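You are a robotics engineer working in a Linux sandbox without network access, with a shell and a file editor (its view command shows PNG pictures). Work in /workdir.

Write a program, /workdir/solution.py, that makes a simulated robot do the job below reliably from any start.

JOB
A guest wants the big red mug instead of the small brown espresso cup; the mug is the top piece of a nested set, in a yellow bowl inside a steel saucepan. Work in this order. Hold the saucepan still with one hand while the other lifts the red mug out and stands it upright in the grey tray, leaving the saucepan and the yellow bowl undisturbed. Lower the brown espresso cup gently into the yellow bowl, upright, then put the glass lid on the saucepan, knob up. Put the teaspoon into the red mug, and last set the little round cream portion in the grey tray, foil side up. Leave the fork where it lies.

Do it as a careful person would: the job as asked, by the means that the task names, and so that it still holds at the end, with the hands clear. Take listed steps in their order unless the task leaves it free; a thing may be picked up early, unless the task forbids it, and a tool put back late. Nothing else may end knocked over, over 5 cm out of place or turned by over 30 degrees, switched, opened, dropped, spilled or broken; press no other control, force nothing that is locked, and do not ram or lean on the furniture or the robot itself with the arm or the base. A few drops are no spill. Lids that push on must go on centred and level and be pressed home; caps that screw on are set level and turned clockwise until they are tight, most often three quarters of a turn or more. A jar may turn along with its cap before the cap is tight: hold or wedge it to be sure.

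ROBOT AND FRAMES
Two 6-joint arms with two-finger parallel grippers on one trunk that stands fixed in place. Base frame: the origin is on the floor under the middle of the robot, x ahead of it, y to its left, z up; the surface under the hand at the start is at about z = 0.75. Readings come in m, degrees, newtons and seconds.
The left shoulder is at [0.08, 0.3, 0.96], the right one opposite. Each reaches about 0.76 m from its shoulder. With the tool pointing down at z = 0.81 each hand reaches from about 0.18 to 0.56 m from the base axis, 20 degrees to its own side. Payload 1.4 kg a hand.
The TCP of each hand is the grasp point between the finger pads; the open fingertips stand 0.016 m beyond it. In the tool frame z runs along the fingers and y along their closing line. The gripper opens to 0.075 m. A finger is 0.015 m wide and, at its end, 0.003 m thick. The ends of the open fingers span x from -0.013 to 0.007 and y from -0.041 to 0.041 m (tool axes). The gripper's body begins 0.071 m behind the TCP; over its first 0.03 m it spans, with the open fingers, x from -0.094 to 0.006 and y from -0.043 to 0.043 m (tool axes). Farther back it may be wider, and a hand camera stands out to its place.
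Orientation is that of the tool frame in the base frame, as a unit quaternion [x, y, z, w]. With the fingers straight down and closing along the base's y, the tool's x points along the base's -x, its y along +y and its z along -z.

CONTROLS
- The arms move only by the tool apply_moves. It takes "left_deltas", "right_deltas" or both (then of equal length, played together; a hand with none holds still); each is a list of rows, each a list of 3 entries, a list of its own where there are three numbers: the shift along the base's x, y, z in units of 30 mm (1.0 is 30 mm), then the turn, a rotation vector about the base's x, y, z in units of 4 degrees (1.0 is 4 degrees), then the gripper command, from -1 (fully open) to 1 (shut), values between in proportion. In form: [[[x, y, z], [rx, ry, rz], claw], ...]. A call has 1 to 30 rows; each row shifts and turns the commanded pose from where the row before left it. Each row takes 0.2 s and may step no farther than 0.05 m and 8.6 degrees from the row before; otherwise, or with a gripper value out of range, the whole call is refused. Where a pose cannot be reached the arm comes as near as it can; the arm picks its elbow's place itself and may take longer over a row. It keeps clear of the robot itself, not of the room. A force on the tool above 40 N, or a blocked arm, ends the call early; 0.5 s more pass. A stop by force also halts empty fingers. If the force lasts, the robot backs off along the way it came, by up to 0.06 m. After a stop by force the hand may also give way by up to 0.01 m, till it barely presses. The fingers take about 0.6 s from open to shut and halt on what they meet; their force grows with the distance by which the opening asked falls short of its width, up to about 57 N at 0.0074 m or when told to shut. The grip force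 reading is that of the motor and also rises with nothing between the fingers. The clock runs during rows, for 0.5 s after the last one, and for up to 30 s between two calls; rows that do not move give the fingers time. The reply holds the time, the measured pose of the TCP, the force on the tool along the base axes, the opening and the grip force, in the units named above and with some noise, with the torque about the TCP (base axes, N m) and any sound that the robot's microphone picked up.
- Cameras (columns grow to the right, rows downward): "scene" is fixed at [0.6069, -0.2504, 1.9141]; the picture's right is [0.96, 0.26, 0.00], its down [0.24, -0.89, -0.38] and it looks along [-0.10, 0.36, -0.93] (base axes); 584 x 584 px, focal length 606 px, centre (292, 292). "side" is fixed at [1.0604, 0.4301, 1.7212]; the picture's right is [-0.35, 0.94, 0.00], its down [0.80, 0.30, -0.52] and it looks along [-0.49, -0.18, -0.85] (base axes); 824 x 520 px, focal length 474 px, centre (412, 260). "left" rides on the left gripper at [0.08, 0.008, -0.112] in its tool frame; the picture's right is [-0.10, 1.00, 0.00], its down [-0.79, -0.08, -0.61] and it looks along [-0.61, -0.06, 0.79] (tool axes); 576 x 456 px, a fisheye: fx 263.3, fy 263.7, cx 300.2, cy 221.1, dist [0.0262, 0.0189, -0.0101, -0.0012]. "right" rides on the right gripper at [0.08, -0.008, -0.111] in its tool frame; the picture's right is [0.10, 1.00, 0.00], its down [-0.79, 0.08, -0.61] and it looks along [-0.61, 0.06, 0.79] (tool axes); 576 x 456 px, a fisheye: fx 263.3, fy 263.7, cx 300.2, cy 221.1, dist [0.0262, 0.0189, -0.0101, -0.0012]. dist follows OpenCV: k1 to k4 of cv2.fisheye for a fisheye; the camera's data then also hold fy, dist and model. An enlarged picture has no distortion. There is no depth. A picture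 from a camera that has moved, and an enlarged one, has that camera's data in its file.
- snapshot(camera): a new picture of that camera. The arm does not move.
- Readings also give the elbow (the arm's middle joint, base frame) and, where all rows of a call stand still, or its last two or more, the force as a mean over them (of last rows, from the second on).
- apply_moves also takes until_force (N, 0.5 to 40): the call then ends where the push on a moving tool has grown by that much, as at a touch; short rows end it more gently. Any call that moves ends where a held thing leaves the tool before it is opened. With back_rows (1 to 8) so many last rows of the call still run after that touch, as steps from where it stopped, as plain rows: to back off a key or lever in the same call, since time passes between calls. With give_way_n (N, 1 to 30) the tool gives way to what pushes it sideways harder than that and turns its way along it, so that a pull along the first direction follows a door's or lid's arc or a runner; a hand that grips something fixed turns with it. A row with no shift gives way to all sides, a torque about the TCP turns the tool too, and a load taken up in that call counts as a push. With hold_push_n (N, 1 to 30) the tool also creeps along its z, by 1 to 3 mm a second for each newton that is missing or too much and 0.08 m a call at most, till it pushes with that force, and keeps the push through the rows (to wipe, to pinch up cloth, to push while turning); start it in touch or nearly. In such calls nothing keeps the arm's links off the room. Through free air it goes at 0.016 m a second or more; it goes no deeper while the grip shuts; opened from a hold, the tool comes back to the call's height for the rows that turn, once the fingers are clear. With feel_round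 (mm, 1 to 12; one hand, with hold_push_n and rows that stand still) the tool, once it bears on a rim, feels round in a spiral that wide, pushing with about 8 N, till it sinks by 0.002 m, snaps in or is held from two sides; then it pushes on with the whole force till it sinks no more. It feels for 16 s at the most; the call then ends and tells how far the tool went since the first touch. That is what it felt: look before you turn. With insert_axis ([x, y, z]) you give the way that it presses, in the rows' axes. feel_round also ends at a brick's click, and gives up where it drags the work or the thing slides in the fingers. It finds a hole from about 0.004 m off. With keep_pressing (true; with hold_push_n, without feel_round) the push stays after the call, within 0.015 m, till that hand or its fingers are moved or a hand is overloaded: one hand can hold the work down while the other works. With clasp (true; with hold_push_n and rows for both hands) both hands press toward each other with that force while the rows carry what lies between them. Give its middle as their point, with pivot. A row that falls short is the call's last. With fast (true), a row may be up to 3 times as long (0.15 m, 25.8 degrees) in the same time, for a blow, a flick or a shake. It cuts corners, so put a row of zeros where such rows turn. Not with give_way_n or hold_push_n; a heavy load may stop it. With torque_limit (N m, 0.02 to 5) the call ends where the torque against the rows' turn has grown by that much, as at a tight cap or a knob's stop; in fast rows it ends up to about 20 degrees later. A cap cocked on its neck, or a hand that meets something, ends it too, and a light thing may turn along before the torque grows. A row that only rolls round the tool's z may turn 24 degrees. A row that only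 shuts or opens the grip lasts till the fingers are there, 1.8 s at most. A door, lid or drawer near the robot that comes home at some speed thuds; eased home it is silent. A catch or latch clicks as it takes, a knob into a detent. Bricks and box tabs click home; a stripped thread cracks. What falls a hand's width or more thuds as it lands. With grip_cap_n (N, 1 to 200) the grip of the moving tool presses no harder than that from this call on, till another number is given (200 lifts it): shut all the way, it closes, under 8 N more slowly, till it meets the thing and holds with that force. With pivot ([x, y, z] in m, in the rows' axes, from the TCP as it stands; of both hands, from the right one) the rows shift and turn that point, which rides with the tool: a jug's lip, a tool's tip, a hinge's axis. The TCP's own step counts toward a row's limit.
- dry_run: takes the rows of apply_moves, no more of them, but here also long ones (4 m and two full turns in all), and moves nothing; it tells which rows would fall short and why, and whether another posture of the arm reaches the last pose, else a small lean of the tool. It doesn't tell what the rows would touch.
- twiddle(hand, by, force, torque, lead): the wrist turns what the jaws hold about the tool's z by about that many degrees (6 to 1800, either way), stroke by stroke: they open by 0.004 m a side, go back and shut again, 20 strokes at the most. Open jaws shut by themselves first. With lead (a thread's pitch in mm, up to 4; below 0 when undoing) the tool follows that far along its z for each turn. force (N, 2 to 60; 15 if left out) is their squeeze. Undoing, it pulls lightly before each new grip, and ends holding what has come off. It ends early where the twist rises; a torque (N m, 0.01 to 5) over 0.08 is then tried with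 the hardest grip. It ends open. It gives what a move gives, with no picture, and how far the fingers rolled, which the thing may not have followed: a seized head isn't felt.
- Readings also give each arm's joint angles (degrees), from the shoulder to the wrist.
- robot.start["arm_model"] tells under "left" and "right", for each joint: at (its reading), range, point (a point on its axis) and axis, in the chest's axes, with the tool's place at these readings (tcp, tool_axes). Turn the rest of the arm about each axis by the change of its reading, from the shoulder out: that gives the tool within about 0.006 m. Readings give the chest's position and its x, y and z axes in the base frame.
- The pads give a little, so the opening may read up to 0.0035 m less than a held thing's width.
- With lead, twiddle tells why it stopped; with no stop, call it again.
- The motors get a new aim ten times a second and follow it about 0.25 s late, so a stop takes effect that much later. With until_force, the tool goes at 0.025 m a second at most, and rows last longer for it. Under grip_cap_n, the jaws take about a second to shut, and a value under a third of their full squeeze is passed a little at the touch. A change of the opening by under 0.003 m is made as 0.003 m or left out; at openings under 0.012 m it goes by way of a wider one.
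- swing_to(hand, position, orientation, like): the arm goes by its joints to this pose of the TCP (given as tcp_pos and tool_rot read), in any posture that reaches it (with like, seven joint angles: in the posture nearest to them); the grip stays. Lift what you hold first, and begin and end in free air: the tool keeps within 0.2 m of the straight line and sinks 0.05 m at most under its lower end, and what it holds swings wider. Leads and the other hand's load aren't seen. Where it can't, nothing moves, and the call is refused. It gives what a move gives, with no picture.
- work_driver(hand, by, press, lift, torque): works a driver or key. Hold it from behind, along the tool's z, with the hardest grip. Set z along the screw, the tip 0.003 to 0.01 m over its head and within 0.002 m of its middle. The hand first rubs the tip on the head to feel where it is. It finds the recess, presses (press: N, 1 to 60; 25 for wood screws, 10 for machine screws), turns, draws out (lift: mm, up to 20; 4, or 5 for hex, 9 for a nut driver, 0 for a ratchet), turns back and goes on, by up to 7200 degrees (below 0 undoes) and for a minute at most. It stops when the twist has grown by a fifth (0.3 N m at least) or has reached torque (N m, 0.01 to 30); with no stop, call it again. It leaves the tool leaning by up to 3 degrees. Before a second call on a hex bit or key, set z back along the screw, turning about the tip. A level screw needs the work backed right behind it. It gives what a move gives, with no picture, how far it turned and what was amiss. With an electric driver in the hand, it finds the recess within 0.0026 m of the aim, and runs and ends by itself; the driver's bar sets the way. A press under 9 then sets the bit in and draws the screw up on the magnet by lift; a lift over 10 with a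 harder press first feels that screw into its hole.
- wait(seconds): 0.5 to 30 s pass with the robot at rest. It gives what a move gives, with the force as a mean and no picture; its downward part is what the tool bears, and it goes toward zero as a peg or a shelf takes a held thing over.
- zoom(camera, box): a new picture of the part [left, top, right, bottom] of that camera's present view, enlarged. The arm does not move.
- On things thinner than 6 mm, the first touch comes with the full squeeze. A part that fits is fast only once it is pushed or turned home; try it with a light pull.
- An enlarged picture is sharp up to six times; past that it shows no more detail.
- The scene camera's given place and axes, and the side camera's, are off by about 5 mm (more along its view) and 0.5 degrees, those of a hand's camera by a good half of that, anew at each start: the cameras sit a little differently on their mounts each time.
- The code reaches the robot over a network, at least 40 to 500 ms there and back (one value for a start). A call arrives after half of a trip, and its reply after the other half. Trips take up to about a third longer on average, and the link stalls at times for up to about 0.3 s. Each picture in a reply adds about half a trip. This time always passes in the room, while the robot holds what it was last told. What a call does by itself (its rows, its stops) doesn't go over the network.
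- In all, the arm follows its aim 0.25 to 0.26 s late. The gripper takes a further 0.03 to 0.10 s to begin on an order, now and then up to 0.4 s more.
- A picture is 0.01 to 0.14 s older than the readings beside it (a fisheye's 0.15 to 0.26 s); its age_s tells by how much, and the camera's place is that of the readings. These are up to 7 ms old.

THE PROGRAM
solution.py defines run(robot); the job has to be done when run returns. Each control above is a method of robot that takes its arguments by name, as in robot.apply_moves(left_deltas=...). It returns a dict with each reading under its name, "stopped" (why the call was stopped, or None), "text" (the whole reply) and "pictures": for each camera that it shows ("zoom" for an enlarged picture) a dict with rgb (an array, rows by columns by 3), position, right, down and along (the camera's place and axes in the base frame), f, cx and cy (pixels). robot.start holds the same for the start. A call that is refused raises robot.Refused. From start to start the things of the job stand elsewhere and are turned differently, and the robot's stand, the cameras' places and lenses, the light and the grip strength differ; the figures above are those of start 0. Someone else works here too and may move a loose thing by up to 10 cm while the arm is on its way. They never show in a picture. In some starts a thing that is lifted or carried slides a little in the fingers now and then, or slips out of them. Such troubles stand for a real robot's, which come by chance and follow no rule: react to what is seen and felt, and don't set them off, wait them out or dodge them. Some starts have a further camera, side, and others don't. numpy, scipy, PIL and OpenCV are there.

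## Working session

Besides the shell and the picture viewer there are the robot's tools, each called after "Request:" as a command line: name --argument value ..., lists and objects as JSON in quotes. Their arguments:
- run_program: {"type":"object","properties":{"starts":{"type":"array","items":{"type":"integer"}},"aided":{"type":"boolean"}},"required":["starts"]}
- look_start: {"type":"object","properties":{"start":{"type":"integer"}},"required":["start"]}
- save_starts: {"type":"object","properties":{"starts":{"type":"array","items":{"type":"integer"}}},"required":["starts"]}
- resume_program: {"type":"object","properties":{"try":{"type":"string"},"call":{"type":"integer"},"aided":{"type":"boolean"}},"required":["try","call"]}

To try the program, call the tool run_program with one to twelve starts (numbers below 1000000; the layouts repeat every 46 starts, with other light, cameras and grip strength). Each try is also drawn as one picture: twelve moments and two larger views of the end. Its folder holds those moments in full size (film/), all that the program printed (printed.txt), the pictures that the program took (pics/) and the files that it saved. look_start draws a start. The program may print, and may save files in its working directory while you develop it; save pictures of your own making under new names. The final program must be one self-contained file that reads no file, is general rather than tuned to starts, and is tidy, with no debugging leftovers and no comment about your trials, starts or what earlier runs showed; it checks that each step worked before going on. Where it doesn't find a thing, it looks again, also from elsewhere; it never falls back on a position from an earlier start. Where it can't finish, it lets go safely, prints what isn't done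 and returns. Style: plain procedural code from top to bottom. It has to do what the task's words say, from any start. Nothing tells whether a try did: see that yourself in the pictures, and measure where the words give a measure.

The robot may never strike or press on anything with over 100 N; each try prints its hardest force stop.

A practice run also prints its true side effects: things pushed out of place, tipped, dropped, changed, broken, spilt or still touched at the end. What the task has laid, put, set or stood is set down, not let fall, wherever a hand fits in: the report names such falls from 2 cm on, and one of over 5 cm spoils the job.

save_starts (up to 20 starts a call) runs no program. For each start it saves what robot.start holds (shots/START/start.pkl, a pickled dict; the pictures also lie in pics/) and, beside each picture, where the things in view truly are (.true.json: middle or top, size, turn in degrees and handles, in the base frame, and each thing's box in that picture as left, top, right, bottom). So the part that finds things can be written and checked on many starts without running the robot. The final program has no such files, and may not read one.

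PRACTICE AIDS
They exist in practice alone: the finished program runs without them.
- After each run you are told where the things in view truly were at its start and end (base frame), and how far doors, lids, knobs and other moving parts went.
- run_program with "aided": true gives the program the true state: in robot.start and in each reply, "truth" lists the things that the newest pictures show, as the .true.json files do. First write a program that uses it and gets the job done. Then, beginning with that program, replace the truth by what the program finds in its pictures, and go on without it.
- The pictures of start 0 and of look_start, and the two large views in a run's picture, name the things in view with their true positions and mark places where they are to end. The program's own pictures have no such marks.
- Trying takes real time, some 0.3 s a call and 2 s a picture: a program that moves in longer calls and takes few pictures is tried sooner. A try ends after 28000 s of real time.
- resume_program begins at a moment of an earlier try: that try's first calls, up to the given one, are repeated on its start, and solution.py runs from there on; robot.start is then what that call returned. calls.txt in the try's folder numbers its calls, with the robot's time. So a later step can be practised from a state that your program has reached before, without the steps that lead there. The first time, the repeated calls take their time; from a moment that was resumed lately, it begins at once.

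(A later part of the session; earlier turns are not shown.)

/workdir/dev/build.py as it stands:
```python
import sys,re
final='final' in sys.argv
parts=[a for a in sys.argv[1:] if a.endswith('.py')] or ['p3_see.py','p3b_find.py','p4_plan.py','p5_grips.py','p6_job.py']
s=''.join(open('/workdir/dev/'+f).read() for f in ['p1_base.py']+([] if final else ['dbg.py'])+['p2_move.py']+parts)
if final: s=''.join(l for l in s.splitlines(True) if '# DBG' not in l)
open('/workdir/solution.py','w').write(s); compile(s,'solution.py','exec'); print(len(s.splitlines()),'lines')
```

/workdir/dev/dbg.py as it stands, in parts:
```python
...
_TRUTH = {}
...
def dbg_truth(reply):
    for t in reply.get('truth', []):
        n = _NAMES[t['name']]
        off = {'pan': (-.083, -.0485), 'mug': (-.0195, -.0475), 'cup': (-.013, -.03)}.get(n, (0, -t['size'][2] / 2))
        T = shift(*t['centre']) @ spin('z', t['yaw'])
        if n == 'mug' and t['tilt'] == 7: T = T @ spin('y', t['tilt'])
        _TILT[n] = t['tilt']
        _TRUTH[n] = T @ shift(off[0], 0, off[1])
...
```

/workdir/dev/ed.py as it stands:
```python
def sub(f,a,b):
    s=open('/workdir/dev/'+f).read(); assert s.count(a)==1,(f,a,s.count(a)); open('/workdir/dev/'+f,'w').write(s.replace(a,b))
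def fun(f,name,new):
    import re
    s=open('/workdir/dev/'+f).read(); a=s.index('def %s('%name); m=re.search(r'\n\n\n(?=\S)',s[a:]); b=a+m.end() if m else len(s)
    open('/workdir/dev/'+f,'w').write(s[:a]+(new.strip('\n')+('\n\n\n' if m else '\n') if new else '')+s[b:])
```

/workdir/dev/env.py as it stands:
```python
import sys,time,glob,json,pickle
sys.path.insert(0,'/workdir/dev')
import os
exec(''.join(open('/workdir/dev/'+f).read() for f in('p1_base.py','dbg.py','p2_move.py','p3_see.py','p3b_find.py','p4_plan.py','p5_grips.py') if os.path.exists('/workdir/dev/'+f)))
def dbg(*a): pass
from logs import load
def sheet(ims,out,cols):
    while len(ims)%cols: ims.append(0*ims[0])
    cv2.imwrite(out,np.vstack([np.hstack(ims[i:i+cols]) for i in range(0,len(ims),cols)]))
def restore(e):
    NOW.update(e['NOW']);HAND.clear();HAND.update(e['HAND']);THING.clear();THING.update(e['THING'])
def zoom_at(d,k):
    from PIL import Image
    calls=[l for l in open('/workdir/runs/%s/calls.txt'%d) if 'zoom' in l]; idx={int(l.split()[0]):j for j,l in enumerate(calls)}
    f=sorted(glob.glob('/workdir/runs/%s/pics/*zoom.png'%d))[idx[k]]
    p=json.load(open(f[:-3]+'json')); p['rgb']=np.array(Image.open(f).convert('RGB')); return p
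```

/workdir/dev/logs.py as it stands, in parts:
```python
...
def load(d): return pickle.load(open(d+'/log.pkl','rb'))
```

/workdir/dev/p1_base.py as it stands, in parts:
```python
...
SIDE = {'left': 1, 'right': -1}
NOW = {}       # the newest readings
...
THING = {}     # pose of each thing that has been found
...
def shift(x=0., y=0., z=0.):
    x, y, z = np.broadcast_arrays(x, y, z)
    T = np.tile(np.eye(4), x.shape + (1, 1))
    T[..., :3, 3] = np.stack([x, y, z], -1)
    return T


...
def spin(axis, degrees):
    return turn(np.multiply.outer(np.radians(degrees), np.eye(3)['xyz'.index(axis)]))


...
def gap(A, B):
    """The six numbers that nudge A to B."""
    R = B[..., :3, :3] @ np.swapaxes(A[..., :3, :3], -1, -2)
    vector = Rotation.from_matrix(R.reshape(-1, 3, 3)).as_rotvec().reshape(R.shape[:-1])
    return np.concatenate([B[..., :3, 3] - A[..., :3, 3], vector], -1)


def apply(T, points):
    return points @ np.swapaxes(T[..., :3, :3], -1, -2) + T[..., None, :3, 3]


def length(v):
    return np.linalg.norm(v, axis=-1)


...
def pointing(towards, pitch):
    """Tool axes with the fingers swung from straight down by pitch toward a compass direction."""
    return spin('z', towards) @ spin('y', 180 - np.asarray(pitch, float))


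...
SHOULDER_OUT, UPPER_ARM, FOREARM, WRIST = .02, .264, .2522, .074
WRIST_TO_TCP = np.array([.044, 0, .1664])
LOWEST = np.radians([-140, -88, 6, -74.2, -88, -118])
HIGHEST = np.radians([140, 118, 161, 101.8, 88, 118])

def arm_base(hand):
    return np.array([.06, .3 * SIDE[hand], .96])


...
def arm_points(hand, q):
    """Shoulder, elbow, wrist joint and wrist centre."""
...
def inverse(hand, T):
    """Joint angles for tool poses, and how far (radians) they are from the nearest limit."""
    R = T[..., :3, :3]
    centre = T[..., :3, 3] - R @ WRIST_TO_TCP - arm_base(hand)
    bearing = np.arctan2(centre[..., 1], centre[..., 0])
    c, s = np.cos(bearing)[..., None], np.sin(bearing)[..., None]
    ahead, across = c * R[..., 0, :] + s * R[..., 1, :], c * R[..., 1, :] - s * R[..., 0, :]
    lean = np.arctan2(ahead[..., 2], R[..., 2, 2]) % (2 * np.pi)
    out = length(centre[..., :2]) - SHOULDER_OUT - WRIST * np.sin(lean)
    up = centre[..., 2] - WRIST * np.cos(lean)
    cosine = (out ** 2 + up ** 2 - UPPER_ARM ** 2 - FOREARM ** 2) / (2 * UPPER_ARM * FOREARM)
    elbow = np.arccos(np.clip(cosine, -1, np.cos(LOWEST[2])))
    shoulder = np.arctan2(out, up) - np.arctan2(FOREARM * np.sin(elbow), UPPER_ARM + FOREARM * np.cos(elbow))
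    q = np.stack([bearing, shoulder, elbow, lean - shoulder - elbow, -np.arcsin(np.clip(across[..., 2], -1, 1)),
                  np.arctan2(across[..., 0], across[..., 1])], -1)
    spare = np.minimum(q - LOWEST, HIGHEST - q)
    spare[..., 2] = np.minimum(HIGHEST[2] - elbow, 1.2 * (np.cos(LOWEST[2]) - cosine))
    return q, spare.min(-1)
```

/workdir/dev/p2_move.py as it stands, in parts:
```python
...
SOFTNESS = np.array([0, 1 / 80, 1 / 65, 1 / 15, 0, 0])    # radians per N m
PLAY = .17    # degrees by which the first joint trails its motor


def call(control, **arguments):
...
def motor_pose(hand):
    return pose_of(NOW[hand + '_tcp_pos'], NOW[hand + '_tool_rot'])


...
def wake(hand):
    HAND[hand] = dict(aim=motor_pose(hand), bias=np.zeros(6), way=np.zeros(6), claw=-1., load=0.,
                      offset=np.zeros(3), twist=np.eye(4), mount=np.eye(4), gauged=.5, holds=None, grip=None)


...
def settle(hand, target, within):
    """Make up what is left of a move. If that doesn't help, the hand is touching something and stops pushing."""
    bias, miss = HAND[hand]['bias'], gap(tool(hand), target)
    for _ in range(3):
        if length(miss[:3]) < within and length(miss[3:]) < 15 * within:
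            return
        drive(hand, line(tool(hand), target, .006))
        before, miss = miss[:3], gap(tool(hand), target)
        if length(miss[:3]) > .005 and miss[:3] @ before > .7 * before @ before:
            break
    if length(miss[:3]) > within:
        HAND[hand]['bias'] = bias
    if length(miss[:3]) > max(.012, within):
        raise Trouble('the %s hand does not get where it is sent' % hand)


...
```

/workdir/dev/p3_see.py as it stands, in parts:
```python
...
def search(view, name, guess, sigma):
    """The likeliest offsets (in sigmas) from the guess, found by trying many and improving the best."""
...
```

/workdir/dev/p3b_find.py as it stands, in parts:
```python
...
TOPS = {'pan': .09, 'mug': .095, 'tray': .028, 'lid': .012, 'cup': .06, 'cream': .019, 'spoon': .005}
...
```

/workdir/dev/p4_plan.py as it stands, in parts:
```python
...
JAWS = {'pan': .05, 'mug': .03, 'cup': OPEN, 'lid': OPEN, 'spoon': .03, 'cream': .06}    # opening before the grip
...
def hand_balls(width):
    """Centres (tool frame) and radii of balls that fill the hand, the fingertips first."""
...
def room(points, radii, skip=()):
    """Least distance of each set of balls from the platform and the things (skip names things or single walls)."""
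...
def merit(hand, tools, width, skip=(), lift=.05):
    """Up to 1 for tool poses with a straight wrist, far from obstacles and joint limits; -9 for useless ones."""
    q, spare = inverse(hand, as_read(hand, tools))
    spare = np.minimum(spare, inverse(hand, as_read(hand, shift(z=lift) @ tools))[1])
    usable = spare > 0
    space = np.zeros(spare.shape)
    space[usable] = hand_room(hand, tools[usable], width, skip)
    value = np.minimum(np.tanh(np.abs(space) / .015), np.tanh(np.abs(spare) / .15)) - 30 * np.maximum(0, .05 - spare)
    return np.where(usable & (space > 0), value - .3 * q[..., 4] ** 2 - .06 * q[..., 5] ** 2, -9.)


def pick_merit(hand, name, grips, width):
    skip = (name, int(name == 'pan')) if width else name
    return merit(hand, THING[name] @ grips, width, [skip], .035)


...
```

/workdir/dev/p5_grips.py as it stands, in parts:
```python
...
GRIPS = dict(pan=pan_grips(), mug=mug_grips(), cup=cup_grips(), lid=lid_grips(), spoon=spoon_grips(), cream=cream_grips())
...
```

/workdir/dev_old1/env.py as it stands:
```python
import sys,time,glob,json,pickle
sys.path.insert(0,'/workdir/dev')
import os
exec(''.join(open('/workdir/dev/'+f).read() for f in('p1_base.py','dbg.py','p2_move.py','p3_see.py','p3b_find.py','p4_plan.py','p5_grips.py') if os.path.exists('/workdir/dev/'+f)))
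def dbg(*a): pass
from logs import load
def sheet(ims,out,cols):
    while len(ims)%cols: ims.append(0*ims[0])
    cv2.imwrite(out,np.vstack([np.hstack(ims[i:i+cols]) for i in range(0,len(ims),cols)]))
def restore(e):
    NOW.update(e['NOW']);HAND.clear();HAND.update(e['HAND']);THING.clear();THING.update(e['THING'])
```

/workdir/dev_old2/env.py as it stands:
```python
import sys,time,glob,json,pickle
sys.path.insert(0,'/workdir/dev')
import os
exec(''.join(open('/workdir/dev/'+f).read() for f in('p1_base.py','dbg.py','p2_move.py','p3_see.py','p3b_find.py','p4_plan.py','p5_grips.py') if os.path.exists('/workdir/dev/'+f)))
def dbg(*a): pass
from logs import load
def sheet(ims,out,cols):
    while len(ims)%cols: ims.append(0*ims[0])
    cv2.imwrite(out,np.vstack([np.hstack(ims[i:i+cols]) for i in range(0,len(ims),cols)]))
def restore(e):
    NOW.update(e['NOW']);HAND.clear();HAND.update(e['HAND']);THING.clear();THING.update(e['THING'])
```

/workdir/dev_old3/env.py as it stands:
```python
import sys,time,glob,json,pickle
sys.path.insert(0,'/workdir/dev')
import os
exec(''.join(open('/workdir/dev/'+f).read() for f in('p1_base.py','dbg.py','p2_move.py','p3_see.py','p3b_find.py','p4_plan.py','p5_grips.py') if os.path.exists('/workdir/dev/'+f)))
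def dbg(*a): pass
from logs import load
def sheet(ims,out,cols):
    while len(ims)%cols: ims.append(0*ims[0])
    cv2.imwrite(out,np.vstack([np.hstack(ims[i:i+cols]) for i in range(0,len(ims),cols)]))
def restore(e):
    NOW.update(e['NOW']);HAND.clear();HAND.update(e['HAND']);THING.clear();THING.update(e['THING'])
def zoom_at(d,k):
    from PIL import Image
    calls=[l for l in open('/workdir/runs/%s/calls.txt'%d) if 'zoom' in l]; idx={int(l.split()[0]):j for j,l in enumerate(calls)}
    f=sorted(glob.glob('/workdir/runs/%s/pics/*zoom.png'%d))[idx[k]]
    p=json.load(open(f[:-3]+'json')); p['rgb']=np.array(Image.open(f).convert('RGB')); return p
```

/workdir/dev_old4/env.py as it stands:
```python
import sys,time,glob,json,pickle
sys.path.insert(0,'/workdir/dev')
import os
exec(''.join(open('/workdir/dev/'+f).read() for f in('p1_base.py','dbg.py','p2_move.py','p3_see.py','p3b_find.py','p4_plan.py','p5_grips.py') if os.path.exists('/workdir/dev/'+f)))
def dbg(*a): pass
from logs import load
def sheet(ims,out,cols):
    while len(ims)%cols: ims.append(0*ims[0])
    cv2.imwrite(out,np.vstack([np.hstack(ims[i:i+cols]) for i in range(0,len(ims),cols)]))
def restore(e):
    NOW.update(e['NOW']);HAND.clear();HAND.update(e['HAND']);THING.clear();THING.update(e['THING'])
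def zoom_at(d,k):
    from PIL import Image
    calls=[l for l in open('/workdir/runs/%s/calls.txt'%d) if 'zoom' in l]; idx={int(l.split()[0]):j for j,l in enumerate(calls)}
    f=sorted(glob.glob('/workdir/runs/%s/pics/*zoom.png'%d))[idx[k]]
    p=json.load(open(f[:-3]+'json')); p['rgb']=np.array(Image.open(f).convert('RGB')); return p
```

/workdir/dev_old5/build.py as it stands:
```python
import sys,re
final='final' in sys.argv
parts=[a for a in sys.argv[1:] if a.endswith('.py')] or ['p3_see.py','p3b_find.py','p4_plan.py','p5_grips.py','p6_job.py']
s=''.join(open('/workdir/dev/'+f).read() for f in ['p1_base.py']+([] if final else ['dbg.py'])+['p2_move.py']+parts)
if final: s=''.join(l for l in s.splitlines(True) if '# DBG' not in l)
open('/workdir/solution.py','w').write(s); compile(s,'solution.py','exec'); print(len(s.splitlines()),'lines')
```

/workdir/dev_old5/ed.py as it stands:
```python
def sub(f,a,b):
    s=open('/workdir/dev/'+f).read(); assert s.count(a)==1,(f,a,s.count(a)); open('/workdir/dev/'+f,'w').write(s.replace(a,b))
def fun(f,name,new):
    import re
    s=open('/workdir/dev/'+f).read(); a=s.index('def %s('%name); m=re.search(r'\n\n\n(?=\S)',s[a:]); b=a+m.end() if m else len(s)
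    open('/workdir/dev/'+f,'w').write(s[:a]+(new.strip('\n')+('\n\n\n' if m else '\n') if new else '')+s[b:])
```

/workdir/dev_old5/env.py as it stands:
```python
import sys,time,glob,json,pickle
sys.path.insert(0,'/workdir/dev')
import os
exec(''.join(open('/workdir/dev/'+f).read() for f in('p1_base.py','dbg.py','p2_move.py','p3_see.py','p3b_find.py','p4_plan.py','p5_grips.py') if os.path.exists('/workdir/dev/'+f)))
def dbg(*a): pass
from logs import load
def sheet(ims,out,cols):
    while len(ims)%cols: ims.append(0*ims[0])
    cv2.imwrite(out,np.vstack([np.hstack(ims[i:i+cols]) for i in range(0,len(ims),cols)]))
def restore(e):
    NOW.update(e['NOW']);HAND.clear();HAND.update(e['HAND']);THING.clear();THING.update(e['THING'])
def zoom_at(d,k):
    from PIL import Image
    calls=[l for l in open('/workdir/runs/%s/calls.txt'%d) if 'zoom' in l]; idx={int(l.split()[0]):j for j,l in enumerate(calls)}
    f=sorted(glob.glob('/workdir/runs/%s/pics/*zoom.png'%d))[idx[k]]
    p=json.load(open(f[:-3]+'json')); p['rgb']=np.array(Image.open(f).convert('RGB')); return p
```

Request:
run_program --starts '[2044]' --aided true

```text
start 2044: the program ran to its end; ended at 335 s after 184 calls; force stops 0; side effects: none; picture: runs/032_start2044/film.png
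truly, at the start (base frame, m): saucepan middle [0.367, 0.23, 0.799], turned 180.0 degrees; red mug middle [0.426, 0.23, 0.823], turned -180.0 degrees; spoon tray middle [0.326, -0.146, 0.764], turned -149.0 degrees; yellow bowl middle [0.444, 0.23, 0.785], turned -180.0 degrees; espresso cup middle [0.345, 0.508, 0.78], turned -180.0 degrees; saucepan lid middle [0.764, 0.471, 0.779], turned 16.0 degrees; teaspoon middle [0.211, 0.589, 0.755], turned -82.0 degrees; cream portion middle [0.343, 0.064, 0.759], turned -19.0 degrees; fork middle [0.65, -0.05, 0.756], turned -180.0 degrees
truly, at the end (base frame, m): saucepan middle [0.367, 0.23, 0.799], turned 180.0 degrees; red mug middle [0.426, 0.23, 0.823], turned -180.0 degrees; spoon tray middle [0.326, -0.146, 0.764], turned -149.0 degrees; yellow bowl middle [0.444, 0.23, 0.785], turned -180.0 degrees; espresso cup middle [0.345, 0.508, 0.78], turned -180.0 degrees; saucepan lid middle [0.764, 0.471, 0.779], turned 16.0 degrees; teaspoon middle [0.211, 0.589, 0.755], turned -82.0 degrees; cream portion middle [0.343, 0.064, 0.759], turned -19.0 degrees
Trouble: the left hand does not get where it is sent
Trouble: the left hand does not get where it is sent
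Trouble: the left hand does not get where it is sent
Trouble: the left hand does not get where it is sent
Trouble: the left hand does not get where it is sent
Trouble: the left hand does not get where it is sent
Trouble: the left hand does not get where it is sent
Trouble: the left hand does not get where it is sent
Not done: stand the red mug in the tray
Not done: lower the espresso cup into the yellow bowl
Not done: put the lid on the saucepan
Not done: put the teaspoon into the mug
Not done: set the cream portion in the tray
```

```bash
cd /workdir; sed -n '/===== mug/,$p' runs/032_start2044/dbg.txt | head -60 | grep -v 'LOOK S' | cut -c1-330; ls runs | grep -E 'start(20|66|112|1024)$'; python3 -c "print([n for n in (1001,1005,1009,1013,1017,1021,1025,1029,1033,1037,1041,1045) if n%46==20])"
```

```text
[20 16s] ===== mug
[20 16s] grip left pan value 1.55 [-13.  -8. 133.  47.  10. -15.]
[21 34s] jaws left 0.075 0.0749 0.1
[21 34s] travel left height 0.979 0.950 space 0.046 1
[22 41s]  drive l 30 at [0.219 0.233 0.953] miss [-1.   1.  -2.9] [-0.4  0.5  0.1] bias [1. 0. 1.] elb 114 F [1.8, 1.0, 1.0] 
[23 41s] mount left [ 0.5  0.8 -3.5] 0.7456917324556356
[23 41s] LOOK l pan doubt 0.014 q 0.93 [2.9 1.8 5.9] [-1.7  0.1 -0.4] offset [0. 0. 0.] #9
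[24 43s] jaws left 0.05 0.0502 0.0
[24 43s] grip left pan value 1.55 [ -9.  -9. 132.  49.  13. -10.]
[25 46s]  drive l 10 at [0.221 0.228 0.895] miss [ 0.7 -1.3  1.1] [-0.1 -0.1  0.2] bias [-0.  1. -2.] elb 123 F [0.4, -1.9, 2.0] 
[26 46s] LOOK l pan doubt 0.004 q 0.89 [-2.1  1.6 -0.3] [ 0.7  0.1 -0.1] offset [-3. -9. -6.] #10
[27 48s] !! None ["left hand out of reach, approached as far as the arm can: row 4 (row 4: the arm would meet the robot's body; short by 0.006 m and 0.0 degrees)"]
[28 50s] !! None ["left hand out of reach, approached as far as the arm can: row 2 (row 2: the arm would meet the robot's body; short by 0.003 m and 0.0 degrees)"]
[28 50s] TROUBLE the left hand does not get where it is sent
[30 54s]  drive l 12 at [0.221 0.23  0.939] miss [1.3 0.4 1.6] [ 0.  -0.   0.1] bias [0. 0. 0.] elb 115 F [-0.7, 0.1, -2.2] contact
[31 56s] travel left height 0.945 0.980 space 0.047 1
[32 62s]  drive l 30 at [0.09  0.659 0.978] miss [-0.1  1.2  2.1] [ 0.2 -0.1  0.1] bias [0. 0. 0.] elb 92 F [0.7, -2.9, -1.8] 
[39 62s] ===== mug
[39 62s] grip left pan value 1.55 [-13.  -8. 133.  47.  10. -15.]
[40 70s] jaws left 0.075 0.0749 0.1
[40 70s] travel left height 0.978 0.950 space 0.046 1
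[41 77s]  drive l 30 at [0.218 0.235 0.953] miss [-0.1 -0.7 -2.9] [ 0.1  0.6 -0.3] bias [-0.  1.  2.] elb 114 F [2.8, 0.6, 1.5] 
[42 77s] mount left [ 0.4  0.7 -3.7] 0.7549167836320447
[42 77s] LOOK l pan doubt 0.014 q 0.92 [2.5 1.8 6.6] [-1.8  0.3 -0.5] offset [0. 0. 0.] #18
[43 79s] jaws left 0.05 0.0502 0.0
[43 79s] grip left pan value 1.55 [ -8.  -8. 132.  50.  13. -10.]
[44 82s]  drive l 10 at [0.221 0.227 0.895] miss [0.8 0.  0.8] [-0.3 -0.3  0.5] bias [-0.  1. -1.] elb 123 F [1.0, -0.9, 2.7] 
[45 82s] LOOK l pan doubt 0.004 q 0.94 [-1.8  0.8 -0.7] [ 0.6 -0.  -0.1] offset [ -4. -10.  -8.] #19
[46 84s] !! None ["left hand out of reach, approached as far as the arm can: row 4 (row 4: the arm would meet the robot's body; short by 0.007 m and 0.0 degrees)"]
[47 86s] !! None ["left hand out of reach, approached as far as the arm can: row 3 (row 3: the arm would meet the robot's body; short by 0.005 m and 0.0 degrees)"]
[47 86s] TROUBLE the left hand does not get where it is sent
[49 90s]  drive l 12 at [0.221 0.229 0.938] miss [-0.4  0.9  0.3] [ 0.1 -0.3  0. ] bias [0. 0. 0.] elb 114 F [-0.4, -1.5, -2.9] contact
[50 92s] travel left height 0.945 0.980 space 0.047 1
[51 98s]  drive l 30 at [0.091 0.657 0.98 ] miss [-1.   2.6 -0. ] [0.1 0.2 0.2] bias [0. 0. 0.] elb 92 F [1.0, -0.2, 0.6] 
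[58 98s] ===== mug
[58 98s] grip left pan value 1.55 [-13.  -8. 133.  47.  10. -15.]
[59 107s] jaws left 0.075 0.0749 0.0
[59 107s] travel left height 0.980 0.950 space 0.046 1
[60 114s]  drive l 30 at [0.219 0.234 0.952] miss [-0.5 -0.3 -2.2] [ 0.1 -0.  -0.5] bias [-1.  3. -0.] elb 114 F [3.0, 1.5, 1.3] 
[61 114s] LOOK l pan doubt 0.014 q 0.95 [1.9 2.1 6.3] [-1.8  0.5 -0.5] offset [0. 0. 0.] #27
[62 116s] jaws left 0.05 0.0502 0.1
[62 116s] grip left pan value 1.55 [ -8.  -8. 132.  50.  13. -10.]
[63 118s]  drive l 10 at [0.221 0.227 0.895] miss [ 0.3 -0.2  1.3] [-0.2  0.3  0.2] bias [-1.  2. -2.] elb 123 F [-0.9, -0.8, 2.3] 
[64 118s] LOOK l pan doubt 0.004 q 0.96 [-1.2  1.1 -0.1] [ 0.5 -0.2 -0. ] offset [ -4. -10.  -8.] #28
[65 121s] !! None ["left hand out of reach, approached as far as the arm can: row 4 (row 4: the arm would meet the robot's body; short by 0.006 m and 0.0 degrees)"]
[66 122s] !! None ["left hand out of reach, approached as far as the arm can: row 2 (row 2: the arm would meet the robot's body; short by 0.004 m and 0.0 degrees)"]
012_start20
[]
```

```bash
cd /workdir; cat dev/x_dry.py | head -40; cat > dev/x_plat.py <<'E'

def run(robot):
    global ROBOT
    ROBOT = robot
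    NOW.update(robot.start)
    for hand in SIDE:
        wake(hand)
    import re, pickle
    out = []
    rng = np.random.default_rng(1)
    hand = 'left'
    n = 0
    while n < 260:
        x, y = rng.uniform(.17, .30), rng.uniform(.05, .56)
        b = np.degrees(np.arctan2(y - .3, x - .06))
        T = shift(x, y, .77) @ spin('z', b) @ spin('x', rng.uniform(-20, 20)) @ pointing(0, rng.uniform(-25, 45)) @ spin('z', rng.uniform(-100, 100))
        high = shift(z=.2) @ T
        if min(inverse(hand, T)[1], inverse(hand, high)[1]) < .03:
            continue
        centres, radii = hand_balls(.075)
        if room(apply(T, centres), radii) > .05:
            continue
        n += 1
        rows = []
        for A, B in ((motor_pose(hand), high), (high, T)):
            s = gap(A, B)
            rows.append([(s[:3] / .03).tolist(), (np.degrees(s[3:]) / 4).tolist(), -1])
        r = robot.dry_run(left_deltas=rows)
        out.append((T, r['text']))
    pickle.dump(out, open('dry.pkl', 'wb'))
E
python3 dev/build.py p3_see.py p3b_find.py p4_plan.py x_plat.py
```

```text
def zoom_on(cam, X, size):
    p = ROBOT.start['pictures'][cam]; d = X - p['position']; z = d @ p['along']
    u, v, h = p['cx'] + p['f'] * (d @ p['right']) / z, p['cy'] + p['f'] * (d @ p['down']) / z, size / 2 * p['f'] / z
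    H, W = p['rgb'].shape[:2]
    return call('zoom', camera=cam, box=[int(max(0, u - h)), int(max(0, v - h)), int(min(W, u + h)), int(min(H, v + h))])['pictures']['zoom']
def run(robot):
    global ROBOT
    ROBOT = robot; NOW.update(robot.start); dbg_truth(robot.start)
    for h in SIDE: wake(h)
    THING.update(_TRUTH)
    try:
        for h in SIDE: park(h)
        for c in ('scene', 'side'):
            if c in robot.start['pictures']: dbg_keep('survey', cam=c, pic=call('snapshot', camera=c)['pictures'][c])
        THING.update(_TRUTH)
        for n, size in dict(pan=.5, tray=.4, cup=.2, lid=.28, spoon=.22, cream=.18).items():
            dbg_keep('zoom', name=n, pic=zoom_on('scene', THING[n][:3, 3] + ([-.07, 0, .09] if n == 'pan' else 0), size))
        yaw = np.arange(0, 360, 10)
        jobs = [('left', 'pan', pan_grips(), .05), ('left', 'cup', cup_grips(), .075), ('left', 'lid', lid_grips(), .075), ('left', 'spoon', spoon_grips(), .03),
                ('right', 'mug', mug_grips(), .03), ('right', 'cream', cream_grips(), .06)]
        for h, n, (g, c), w in jobs:
            if h == 'right' and n == 'mug': park('left')
            THING.update(_TRUTH)
            m = merit(h, THING[n] @ g, w, [(n, 1 if n == 'pan' else 0)]) - c
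            G = g[m.argmax()]
            set_jaws(h, w)
            travel(h, backed(THING[n] @ G, .07, .035))
            dbg_keep('look', hand=h, name=n, pic=call('snapshot', camera=h)['pictures'][h])
            if length(gap(THING[n], _TRUTH[n])[:3]) > .01: dbg('MOVED', n); continue
            glide(h, backed(THING[n] @ G, .03, .02))
            dbg_keep('look', hand=h, name=n, pic=call('snapshot', camera=h)['pictures'][h])
        s, c = mug_goals(); G = mug_grips()[0][40]
        travel('right', shift(*THING['tray'][:3, 3] + [0, 0, .16]) @ pointing(20, 45))
        dbg_keep('look', hand='right', name='tray', pic=call('snapshot', camera='right')['pictures']['right'])
    finally:
        dbg_end()
1168 lines
```

Request:
run_program --starts '[20]' --aided true

```text
start 20: the program ran to its end; ended at 41 s after 260 calls; force stops 0; side effects: none; picture: runs/033_start20/film.png
truly, at the start (base frame, m): saucepan middle [0.367, 0.23, 0.799], turned 180.0 degrees; red mug middle [0.426, 0.23, 0.823], turned -180.0 degrees; spoon tray middle [0.326, -0.146, 0.764], turned -149.0 degrees; yellow bowl middle [0.444, 0.23, 0.785], turned -180.0 degrees; espresso cup middle [0.345, 0.508, 0.78], turned -180.0 degrees; saucepan lid middle [0.764, 0.471, 0.779], turned 16.0 degrees; teaspoon middle [0.211, 0.589, 0.755], turned -82.0 degrees; cream portion middle [0.343, 0.064, 0.759], turned -19.0 degrees; fork middle [0.65, -0.05, 0.756], turned -180.0 degrees
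truly, at the end (base frame, m): saucepan middle [0.367, 0.23, 0.799], turned 180.0 degrees; red mug middle [0.426, 0.23, 0.823], turned -180.0 degrees; spoon tray middle [0.326, -0.146, 0.764], turned -149.0 degrees; yellow bowl middle [0.444, 0.23, 0.785], turned -180.0 degrees; espresso cup middle [0.345, 0.508, 0.78], turned -180.0 degrees; saucepan lid middle [0.764, 0.471, 0.779], turned 16.0 degrees; teaspoon middle [0.211, 0.589, 0.755], turned -82.0 degrees; cream portion middle [0.343, 0.064, 0.759], turned -19.0 degrees; fork middle [0.65, -0.05, 0.756], turned -180.0 degrees
```

```bash
cd /workdir; cp banked_031.py solution.py; cat > /tmp/t33.py <<'E'
exec(open('/workdir/dev/env.py').read())
import re
D=pickle.load(open('/workdir/runs/033_start20/dry.pkl','rb'))
for T,t in D[:6]: print(T[:3,3],t[:400])
from collections import Counter
print(Counter(re.sub(r'[\d.]+','#',t)[:200] for T,t in D).most_common(8))
E
python3 /tmp/t33.py
```

```text
[0.237 0.535 0.77 ] left hand would fall short: row 2 (row 2: the arm would meet the robot's body; short by 0.027 m and 0.0 degrees; another posture of the arm reaches the last pose)
[0.225 0.472 0.77 ] left hand would fall short: row 2 (row 2: the arm would meet the robot's body; short by 0.049 m and 0.0 degrees; no clear posture reaches the last pose from here; it does with the tool turned by [-15.0, -1.0, -3.0] degrees about the base axes)
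[0.268 0.324 0.77 ] left hand would fall short: row 2 (row 2: the arm would meet the robot's body; short by 0.034 m and 0.0 degrees; no clear posture reaches the last pose from here; it does with the tool turned by [0.0, 15.0, -1.0] degrees about the base axes)
[0.229 0.118 0.77 ] every row is in reach
[0.264 0.326 0.77 ] every row is in reach
[0.237 0.109 0.77 ] left hand would fall short: row 2 (row 2: the arm would meet the robot's body; short by 0.065 m and 0.0 degrees; no clear posture reaches the last pose from here; it does with the tool turned by [-4.0, 13.0, -6.0] degrees about the base axes)
[('every row is in reach', 140), ("left hand would fall short: row # (row #: the arm would meet the robot's body; short by # m and # degrees; no clear posture reaches the last pose from here)", 35), ("left hand would fall short: row # (row #: the arm would meet the robot's body; short by # m and # degrees; no clear posture reaches the last pose from here; it does with the tool turned by [-#, #, -#]", 33), ("left hand would fall short: row # (row #: the arm would meet the robot's body; short by # m and # degrees; no clear posture reaches the last pose from here; it does with the tool turned by [-#, #, #] ", 19), ("left hand would fall short: row # (row #: the arm would meet the robot's body; short by # m and # degrees; no clear posture reaches the last pose from here; it does with the tool turned by [#, #, #] d", 10), ("left hand would fall short: row # (row #: the arm would meet the robot's body; short by # m and # degrees; no clear posture reaches the last pose from here; it does with the tool turned by [-#, -#, -#", 9), ("left hand would fall short: row # (row #: the arm would meet the robot's body; short by # m and # degrees; another posture of the arm reaches the last pose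)", 7), ("left hand would fall short: row # (row #: the arm would meet the robot's body; short by # m and # degrees; no clear posture reaches the last pose from here; it does with the tool turned by [#, #, -#] ", 7)]
```

```bash
cd /workdir; cat > /tmp/t34.py <<'E'
exec(open('/workdir/dev/env.py').read())
import re
D=pickle.load(open('/workdir/runs/033_start20/dry.pkl','rb'))
B=[];F=[]
for T,t in D:
    m=re.search(r'short by ([\d.]+) m',t)
    if m: B.append(shift(z=float(m[1]))@T)
    else: F.append(T)
B,F=np.array(B),np.array(F)
c,r=hand_balls(.075)
def dist(T,c,r,X=.175,Y=.425,Z=.89):
    p=apply(T,c); a=np.maximum(p[...,0]-X,np.abs(p[...,1])-Y); b=p[...,2]-Z
    return np.where((a>0)&(b>0),np.hypot(a,b),np.maximum(a,b))-r
d=dist(B,c,r); k=d.argmin(1)
print('boundary: nearest ball',np.bincount(k)); 
for j in set(k): print(j,c[j],np.round(np.sort(d.min(1)[k==j])*1e3))
d=dist(F,c,r); print('free',np.round(np.sort(d.min(1))*1e3))
pickle.dump((B,F),open('/tmp/BF.pkl','wb'))
E
python3 /tmp/t34.py
```

```text
boundary: nearest ball [12 27  4  4  0  3  7  3  0  8  3  9  1 10  0  0  0  0  0  0  0 29]
0 [-0.003  0.04   0.011] [-20. -16. -12.  -3.   4.  15.  18.  21.  24.  28.  41.  44.]
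1 [-0.003 -0.04   0.011] [-32. -30. -29. -27. -24. -24. -24. -23. -22. -22. -21. -20. -16. -16. -14. -14. -13. -13. -11.  -9.  -0.   9.  18.  41.  43.  45.  85.]
2 [-0.002  0.042 -0.012] [-8. -2. -2. 66.]
3 [-0.002 -0.042 -0.012] [-17. -16.  34.  50.]
5 [-0.024 -0.042 -0.012] [-25. -23. -18.]
6 [-0.002  0.05  -0.04 ] [-19. -17. -14. -13. -13. -12. -12.]
7 [-0.002 -0.05  -0.04 ] [-19. -18. -13.]
9 [-0.05 -0.05 -0.04] [-27. -25. -24. -22. -21. -18. -17. -17.]
10 [-0.004  0.055 -0.064] [-18. -13.  -0.]
11 [-0.004 -0.055 -0.064] [-29. -24. -21. -19. -18. -16. -14.  -8.  -0.]
12 [-0.082  0.055 -0.064] [-18.]
13 [-0.082 -0.055 -0.064] [-27. -27. -27. -27. -26. -26. -19. -17. -16. -14.]
21 [ 0.08   0.    -0.112] [-38. -38. -37. -37. -37. -35. -35. -34. -33. -33. -33. -32. -32. -32. -31. -31. -30. -29. -23. -22. -21. -13. -13. -11. -11. -10.  -7.   0.   5.]
free [-38. -34. -31. -30. -30. -30. -30. -30. -27. -27. -26. -24. -24. -23. -20. -20. -19. -19. -19. -18. -18. -18. -18. -15. -14. -14. -14. -14. -14. -13. -13. -12. -12. -11. -10. -10.  -8.  -7.  -6.
  -6.  -6.  -5.  -5.  -4.  -4.  -4.  -3.  -3.  -3.  -2.  -2.  -1.  -1.  -0.  -0.  -0.   1.   1.   1.   1.   2.   2.   2.   2.   3.   3.   3.   4.   5.   5.   6.   6.   7.   8.   8.   8.   8.   8.
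   9.  10.  11.  12.  12.  12.  13.  14.  15.  15.  15.  15.  16.  17.  17.  17.  18.  20.  20.  20.  20.  20.  21.  21.  21.  22.  22.  22.  23.  23.  23.  24.  24.  24.  25.  25.  26.  26.  26.
  27.  27.  27.  28.  29.  31.  32.  33.  33.  34.  35.  35.  35.  35.  36.  36.  39.  41.  41.  45.  45.  46.  50.]
```

```bash
cd /workdir; cat > /tmp/t35.py <<'E'
exec(open('/tmp/t34.py').read().split("d=dist(B")[0])
def seg(p,a,b):
    t=np.clip(((p-a)*(b-a)).sum(-1)/((b-a)**2).sum(-1),0,1); return length(p-a-t[...,None]*(b-a))
for name,S in(('B',B),('F',F)):
    d=dist(S,c,r).min(1); q=inverse('left',S)[0]; A=arm_points('left',q)
    cam=apply(S,c[21:])[:,0]
    base=length(cam[:,:2]-arm_base('left')[:2]); up=seg(cam,A[:,0],A[:,1]); fore=seg(cam,A[:,1],A[:,2])
    idx=[i for i in np.argsort(base) if (d[i]>-.005 if name=='B' else base[i]<.115)]
    for i in idx: print(name,'d%.0f'%(d[i]*1e3),'cam',np.round(cam[i]*1e3),'base %.0f up %.0f fore %.0f'%(base[i]*1e3,up[i]*1e3,fore[i]*1e3),np.degrees(q[i]).round(),np.round(S[i][:3,3]*1e3))
E
python3 /tmp/t35.py
```

```text
B d45 cam [  81.  289. 1051.] base 24 up 52 fore 139 [-37. -32. 119.  87. -25. -10.] [187. 283. 964.]
B d43 cam [  87.  320. 1037.] base 34 up 55 fore 146 [ -9. -37. 123.  79. -19.   3.] [196. 336. 954.]
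B d41 cam [  93.  269. 1042.] base 45 up 63 fore 145 [ -1. -33. 122.  79.  24.  -4.] [191. 227. 955.]
B d18 cam [ 105.  294. 1041.] base 45 up 54 fore 143 [-22. -22. 121.  82. -16.  -2.] [190. 296. 933.]
B d18 cam [  86.  250. 1026.] base 56 up 65 fore 154 [-13. -32. 125.  77.   6. -17.] [180. 239. 927.]
B d41 cam [ 103.  339. 1023.] base 58 up 64 fore 159 [ 20. -30. 123.  72. -18.   2.] [191. 405. 940.]
B d28 cam [ 118.  287. 1023.] base 59 up 64 fore 159 [ 13. -27. 123.  75.  -2. -13.] [206. 331. 927.]
B d85 cam [ 111.  269. 1019.] base 60 up 67 fore 169 [-21. -36. 122.  72. -25. -18.] [233. 297. 963.]
B d21 cam [ 109.  341. 1011.] base 64 up 61 fore 162 [ 17. -22. 125.  72.  -2.  11.] [198. 356. 907.]
B d-3 cam [  96.  245. 1005.] base 66 up 66 fore 155 [  5. -29. 134.  69.  23. -19.] [185. 234. 901.]
B d-0 cam [132. 318. 967.] base 75 up 61 fore 168 [-27. -18. 136.  55. -23.  14.] [226. 299. 867.]
B d-2 cam [ 64. 375. 936.] base 75 up 65 fore 187 [ 50. -29. 139.  58.  21.  34.] [179. 386. 862.]
B d44 cam [122. 347. 996.] base 77 up 68 fore 173 [ 41. -30. 126.  61.  14.   4.] [231. 398. 929.]
B d-0 cam [ 134.  327. 1003.] base 78 up 60 fore 158 [  7.  -1. 122.  76.   9.  12.] [180. 299. 876.]
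B d24 cam [137. 321. 994.] base 79 up 69 fore 173 [ 32. -28. 126.  62.  -4. -12.] [219. 401. 918.]
B d9 cam [ 91. 225. 991.] base 81 up 73 fore 171 [-33. -28. 129.  62.   7. -19.] [186. 177. 904.]
B d34 cam [142. 292. 986.] base 82 up 65 fore 167 [ -2.  -6. 124.  66.   8.   1.] [214. 273. 870.]
B d66 cam [127. 251. 992.] base 83 up 73 fore 174 [-10. -32. 128.  60.   2. -16.] [244. 249. 920.]
B d50 cam [125. 367. 966.] base 93 up 73 fore 179 [ 44. -34. 132.  48. -19.  -8.] [181. 486. 926.]
B d15 cam [ 137.  239. 1026.] base 99 up 106 fore 166 [ 23. -37. 128.  79.   1. -44.] [187. 318. 925.]
B d4 cam [147. 354. 967.] base 102 up 85 fore 171 [ 56.  -7. 127.  55.  17. -13.] [208. 417. 861.]
B d-2 cam [158. 354. 955.] base 112 up 93 fore 173 [ 46.   3. 124.  56.  11. -11.] [214. 402. 839.]
B d0 cam [193. 415. 850.] base 176 up 193 fore 166 [ 70.  10. 145. -14.  21. -34.] [237. 535. 797.]
B d5 cam [157. 448. 861.] base 177 up 186 fore 178 [ 53.  12. 127.  17.  -6.   3.] [221. 547. 790.]
B d-0 cam [253. 394. 915.] base 215 up 204 fore 174 [ 60.  -1. 137.  27.   6. -68.] [230. 479. 809.]
F d-27 cam [148. 323. 881.] base 91 up 107 fore 178 [ 19.  13. 134.  34.  11.   1.] [230. 328. 770.]
F d-34 cam [155. 259. 874.] base 103 up 119 fore 179 [-24.  11. 134.  30.  -8.  -2.] [243. 240. 770.]
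F d-12 cam [163. 316. 896.] base 105 up 106 fore 179 [  6.  22. 125.  46.   6.   5.] [217. 302. 770.]
F d-20 cam [170. 286. 888.] base 111 up 117 fore 180 [ 13.  17. 129.  41.  -5. -20.] [220. 336. 770.]
F d-30 cam [134. 385. 878.] base 112 up 124 fore 181 [ 38.  15. 130.  37.  12.  16.] [220. 395. 770.]
F d-18 cam [175. 292. 887.] base 115 up 120 fore 179 [ -1.  19. 126.  41.  11.   2.] [242. 266. 770.]
```

```bash
cd /workdir; cp -r dev dev_old6; cat > /tmp/t36.py <<'E'
exec(open('/workdir/dev/env.py').read()); exec(open('/workdir/dev/p6_job.py').read())
def seg(p,a,b):
    t=np.clip(((p-a)*(b-a)).sum(-1)/((b-a)**2).sum(-1),0,1); return length(p-a-t[...,None]*(b-a))
def camd(h,T):
    A=arm_points(h,inverse(h,T)[0]); return seg(apply(T,np.array([[.08,0,-.112]]))[0],A[0],A[1])
def setup(k):
    st=pickle.load(open('/workdir/shots/%d/start.pkl'%k,'rb')); NOW.update(st)
    for h in SIDE: wake(h)
    _TRUTH.clear(); dbg_truth(dict(truth=json.load(open('/workdir/shots/%d/pics/000_scene.true.json'%k))['things']+json.load(open('/workdir/shots/%d/pics/000_side.true.json'%k))['things'] if os.path.exists('/workdir/shots/%d/pics/000_side.true.json'%k) else []))
    THING.clear(); THING.update({n:T for n,T in _TRUTH.items() if n in TOPS})
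if __name__=='__main__':
  R={}
  for k in range(46):
    setup(k)
    if len(THING)<7: print(k,'missing',set(TOPS)-set(THING))
    grips,cost=GRIPS['pan']; w=THING['pan']@grips@shift(z=-.17); c=cost-4*w[:,1,3]
    v=pick_merit('left','pan',grips,.05)-c; T=THING['pan']@grips[v.argmax()]
    R[k,'pan']=('left',v.max(),camd('left',T),np.degrees(inverse('left',T)[0]).round())
    for n in('cup','spoon','cream'):
        if n not in THING: continue
        best=None
        for h in SIDE:
            g,c=GRIPS[n]; v=pick_merit(h,n,g,JAWS[n])-c; T=THING[n]@g[v.argmax()]
            if best is None or v.max()>best[1]: best=(h,v.max(),camd(h,T),np.degrees(inverse(h,T)[0]).round())
        R[k,n]=best
  pickle.dump(R,open(sys.argv[1],'wb'))
E
python3 /tmp/t36.py /tmp/old.pkl; python3 - <<'E'
exec(open('/workdir/dev/ed.py').read())
sub('p1_base.py','''    """Joint angles for tool poses, and how far (radians) they are from the nearest limit."""''','''    """Joint angles for tool poses, and how far (radians) they are from the nearest limit.

    The stretched arm is a limit too, and so is the hand's camera meeting the upper arm.
    """''')
sub('p1_base.py','''    return q, spare.min(-1)
''','''    top, bend = np.moveaxis(arm_points(hand, q)[..., :2, :], -2, 0)
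    camera = T[..., :3, 3] + R @ TCP_TO_CAMERA - top
    share = np.clip((camera * (bend - top)).sum(-1, keepdims=True) / UPPER_ARM ** 2, 0, 1)
    return q, np.minimum(spare.min(-1), 4 * (length(camera - share * (bend - top)) - .07))
''')
sub('p1_base.py','''WRIST_TO_TCP = np.array([.044, 0, .1664])
''','''WRIST_TO_TCP = np.array([.044, 0, .1664])
TCP_TO_CAMERA = np.array([.08, 0, -.112])
''')
E
python3 /tmp/t36.py /tmp/new.pkl; python3 - <<'E'
import pickle,numpy as np
a,b=(pickle.load(open('/tmp/%s.pkl'%n,'rb')) for n in('old','new'))
for k in a:
    if np.abs(a[k][3]-b[k][3]).max()>0 or a[k][2]<.115: print(k,*['%s %.2f cam %.0f %s'%(x[0][0],x[1],x[2]*1e3,x[3].astype(int)) for x in(a[k],b[k])],sep=' | ')
E
```

```text
(8, 'pan') | l 1.40 cam 142 [-19   5 121  46  10 -20] | l 1.39 cam 138 [-20   0 125  41   8 -22]
(12, 'pan') | l 1.40 cam 142 [-19   5 121  46  10 -20] | l 1.39 cam 138 [-20   0 125  41   8 -22]
(20, 'pan') | l 1.60 cam 74 [-10  -8 133  48  11 -11] | l 1.20 cam 116 [-16   5 120  55   0 -16]
(32, 'pan') | l 1.40 cam 142 [-19   5 121  46  10 -20] | l 1.39 cam 138 [-20   0 125  41   8 -22]
(33, 'pan') | l 1.40 cam 142 [-19   5 121  46  10 -20] | l 1.39 cam 138 [-20   0 125  41   8 -22]
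(35, 'pan') | l 1.40 cam 142 [-19   5 121  46  10 -20] | l 1.39 cam 138 [-20   0 125  41   8 -22]
```

```bash
cd /workdir; python3 - <<'E'
exec(open('/workdir/dev/ed.py').read())
sub('p2_move.py','''PLAY = .17    # degrees by which the first joint trails its motor
''','''PLAY = .17    # degrees by which the first joint trails its motor
BLOCKED = []    # poses that a hand was sent to and did not get to
''')
sub('p2_move.py','''    if length(miss[:3]) > max(.012, within):
''','''    if length(miss[:3]) > max(.012, within):
        BLOCKED.append(target)
''')
sub('p4_plan.py','''    return np.where(usable & (space > 0), value''','''    for away in (gap(T, tools) for T in BLOCKED):
        value -= .4 * np.exp(-(length(away[..., :3]) / .06) ** 2 - (length(away[..., 3:]) / .2) ** 2)
    return np.where(usable & (space > 0), value''')
E
python3 dev/build.py
```

```text
1556 lines
```

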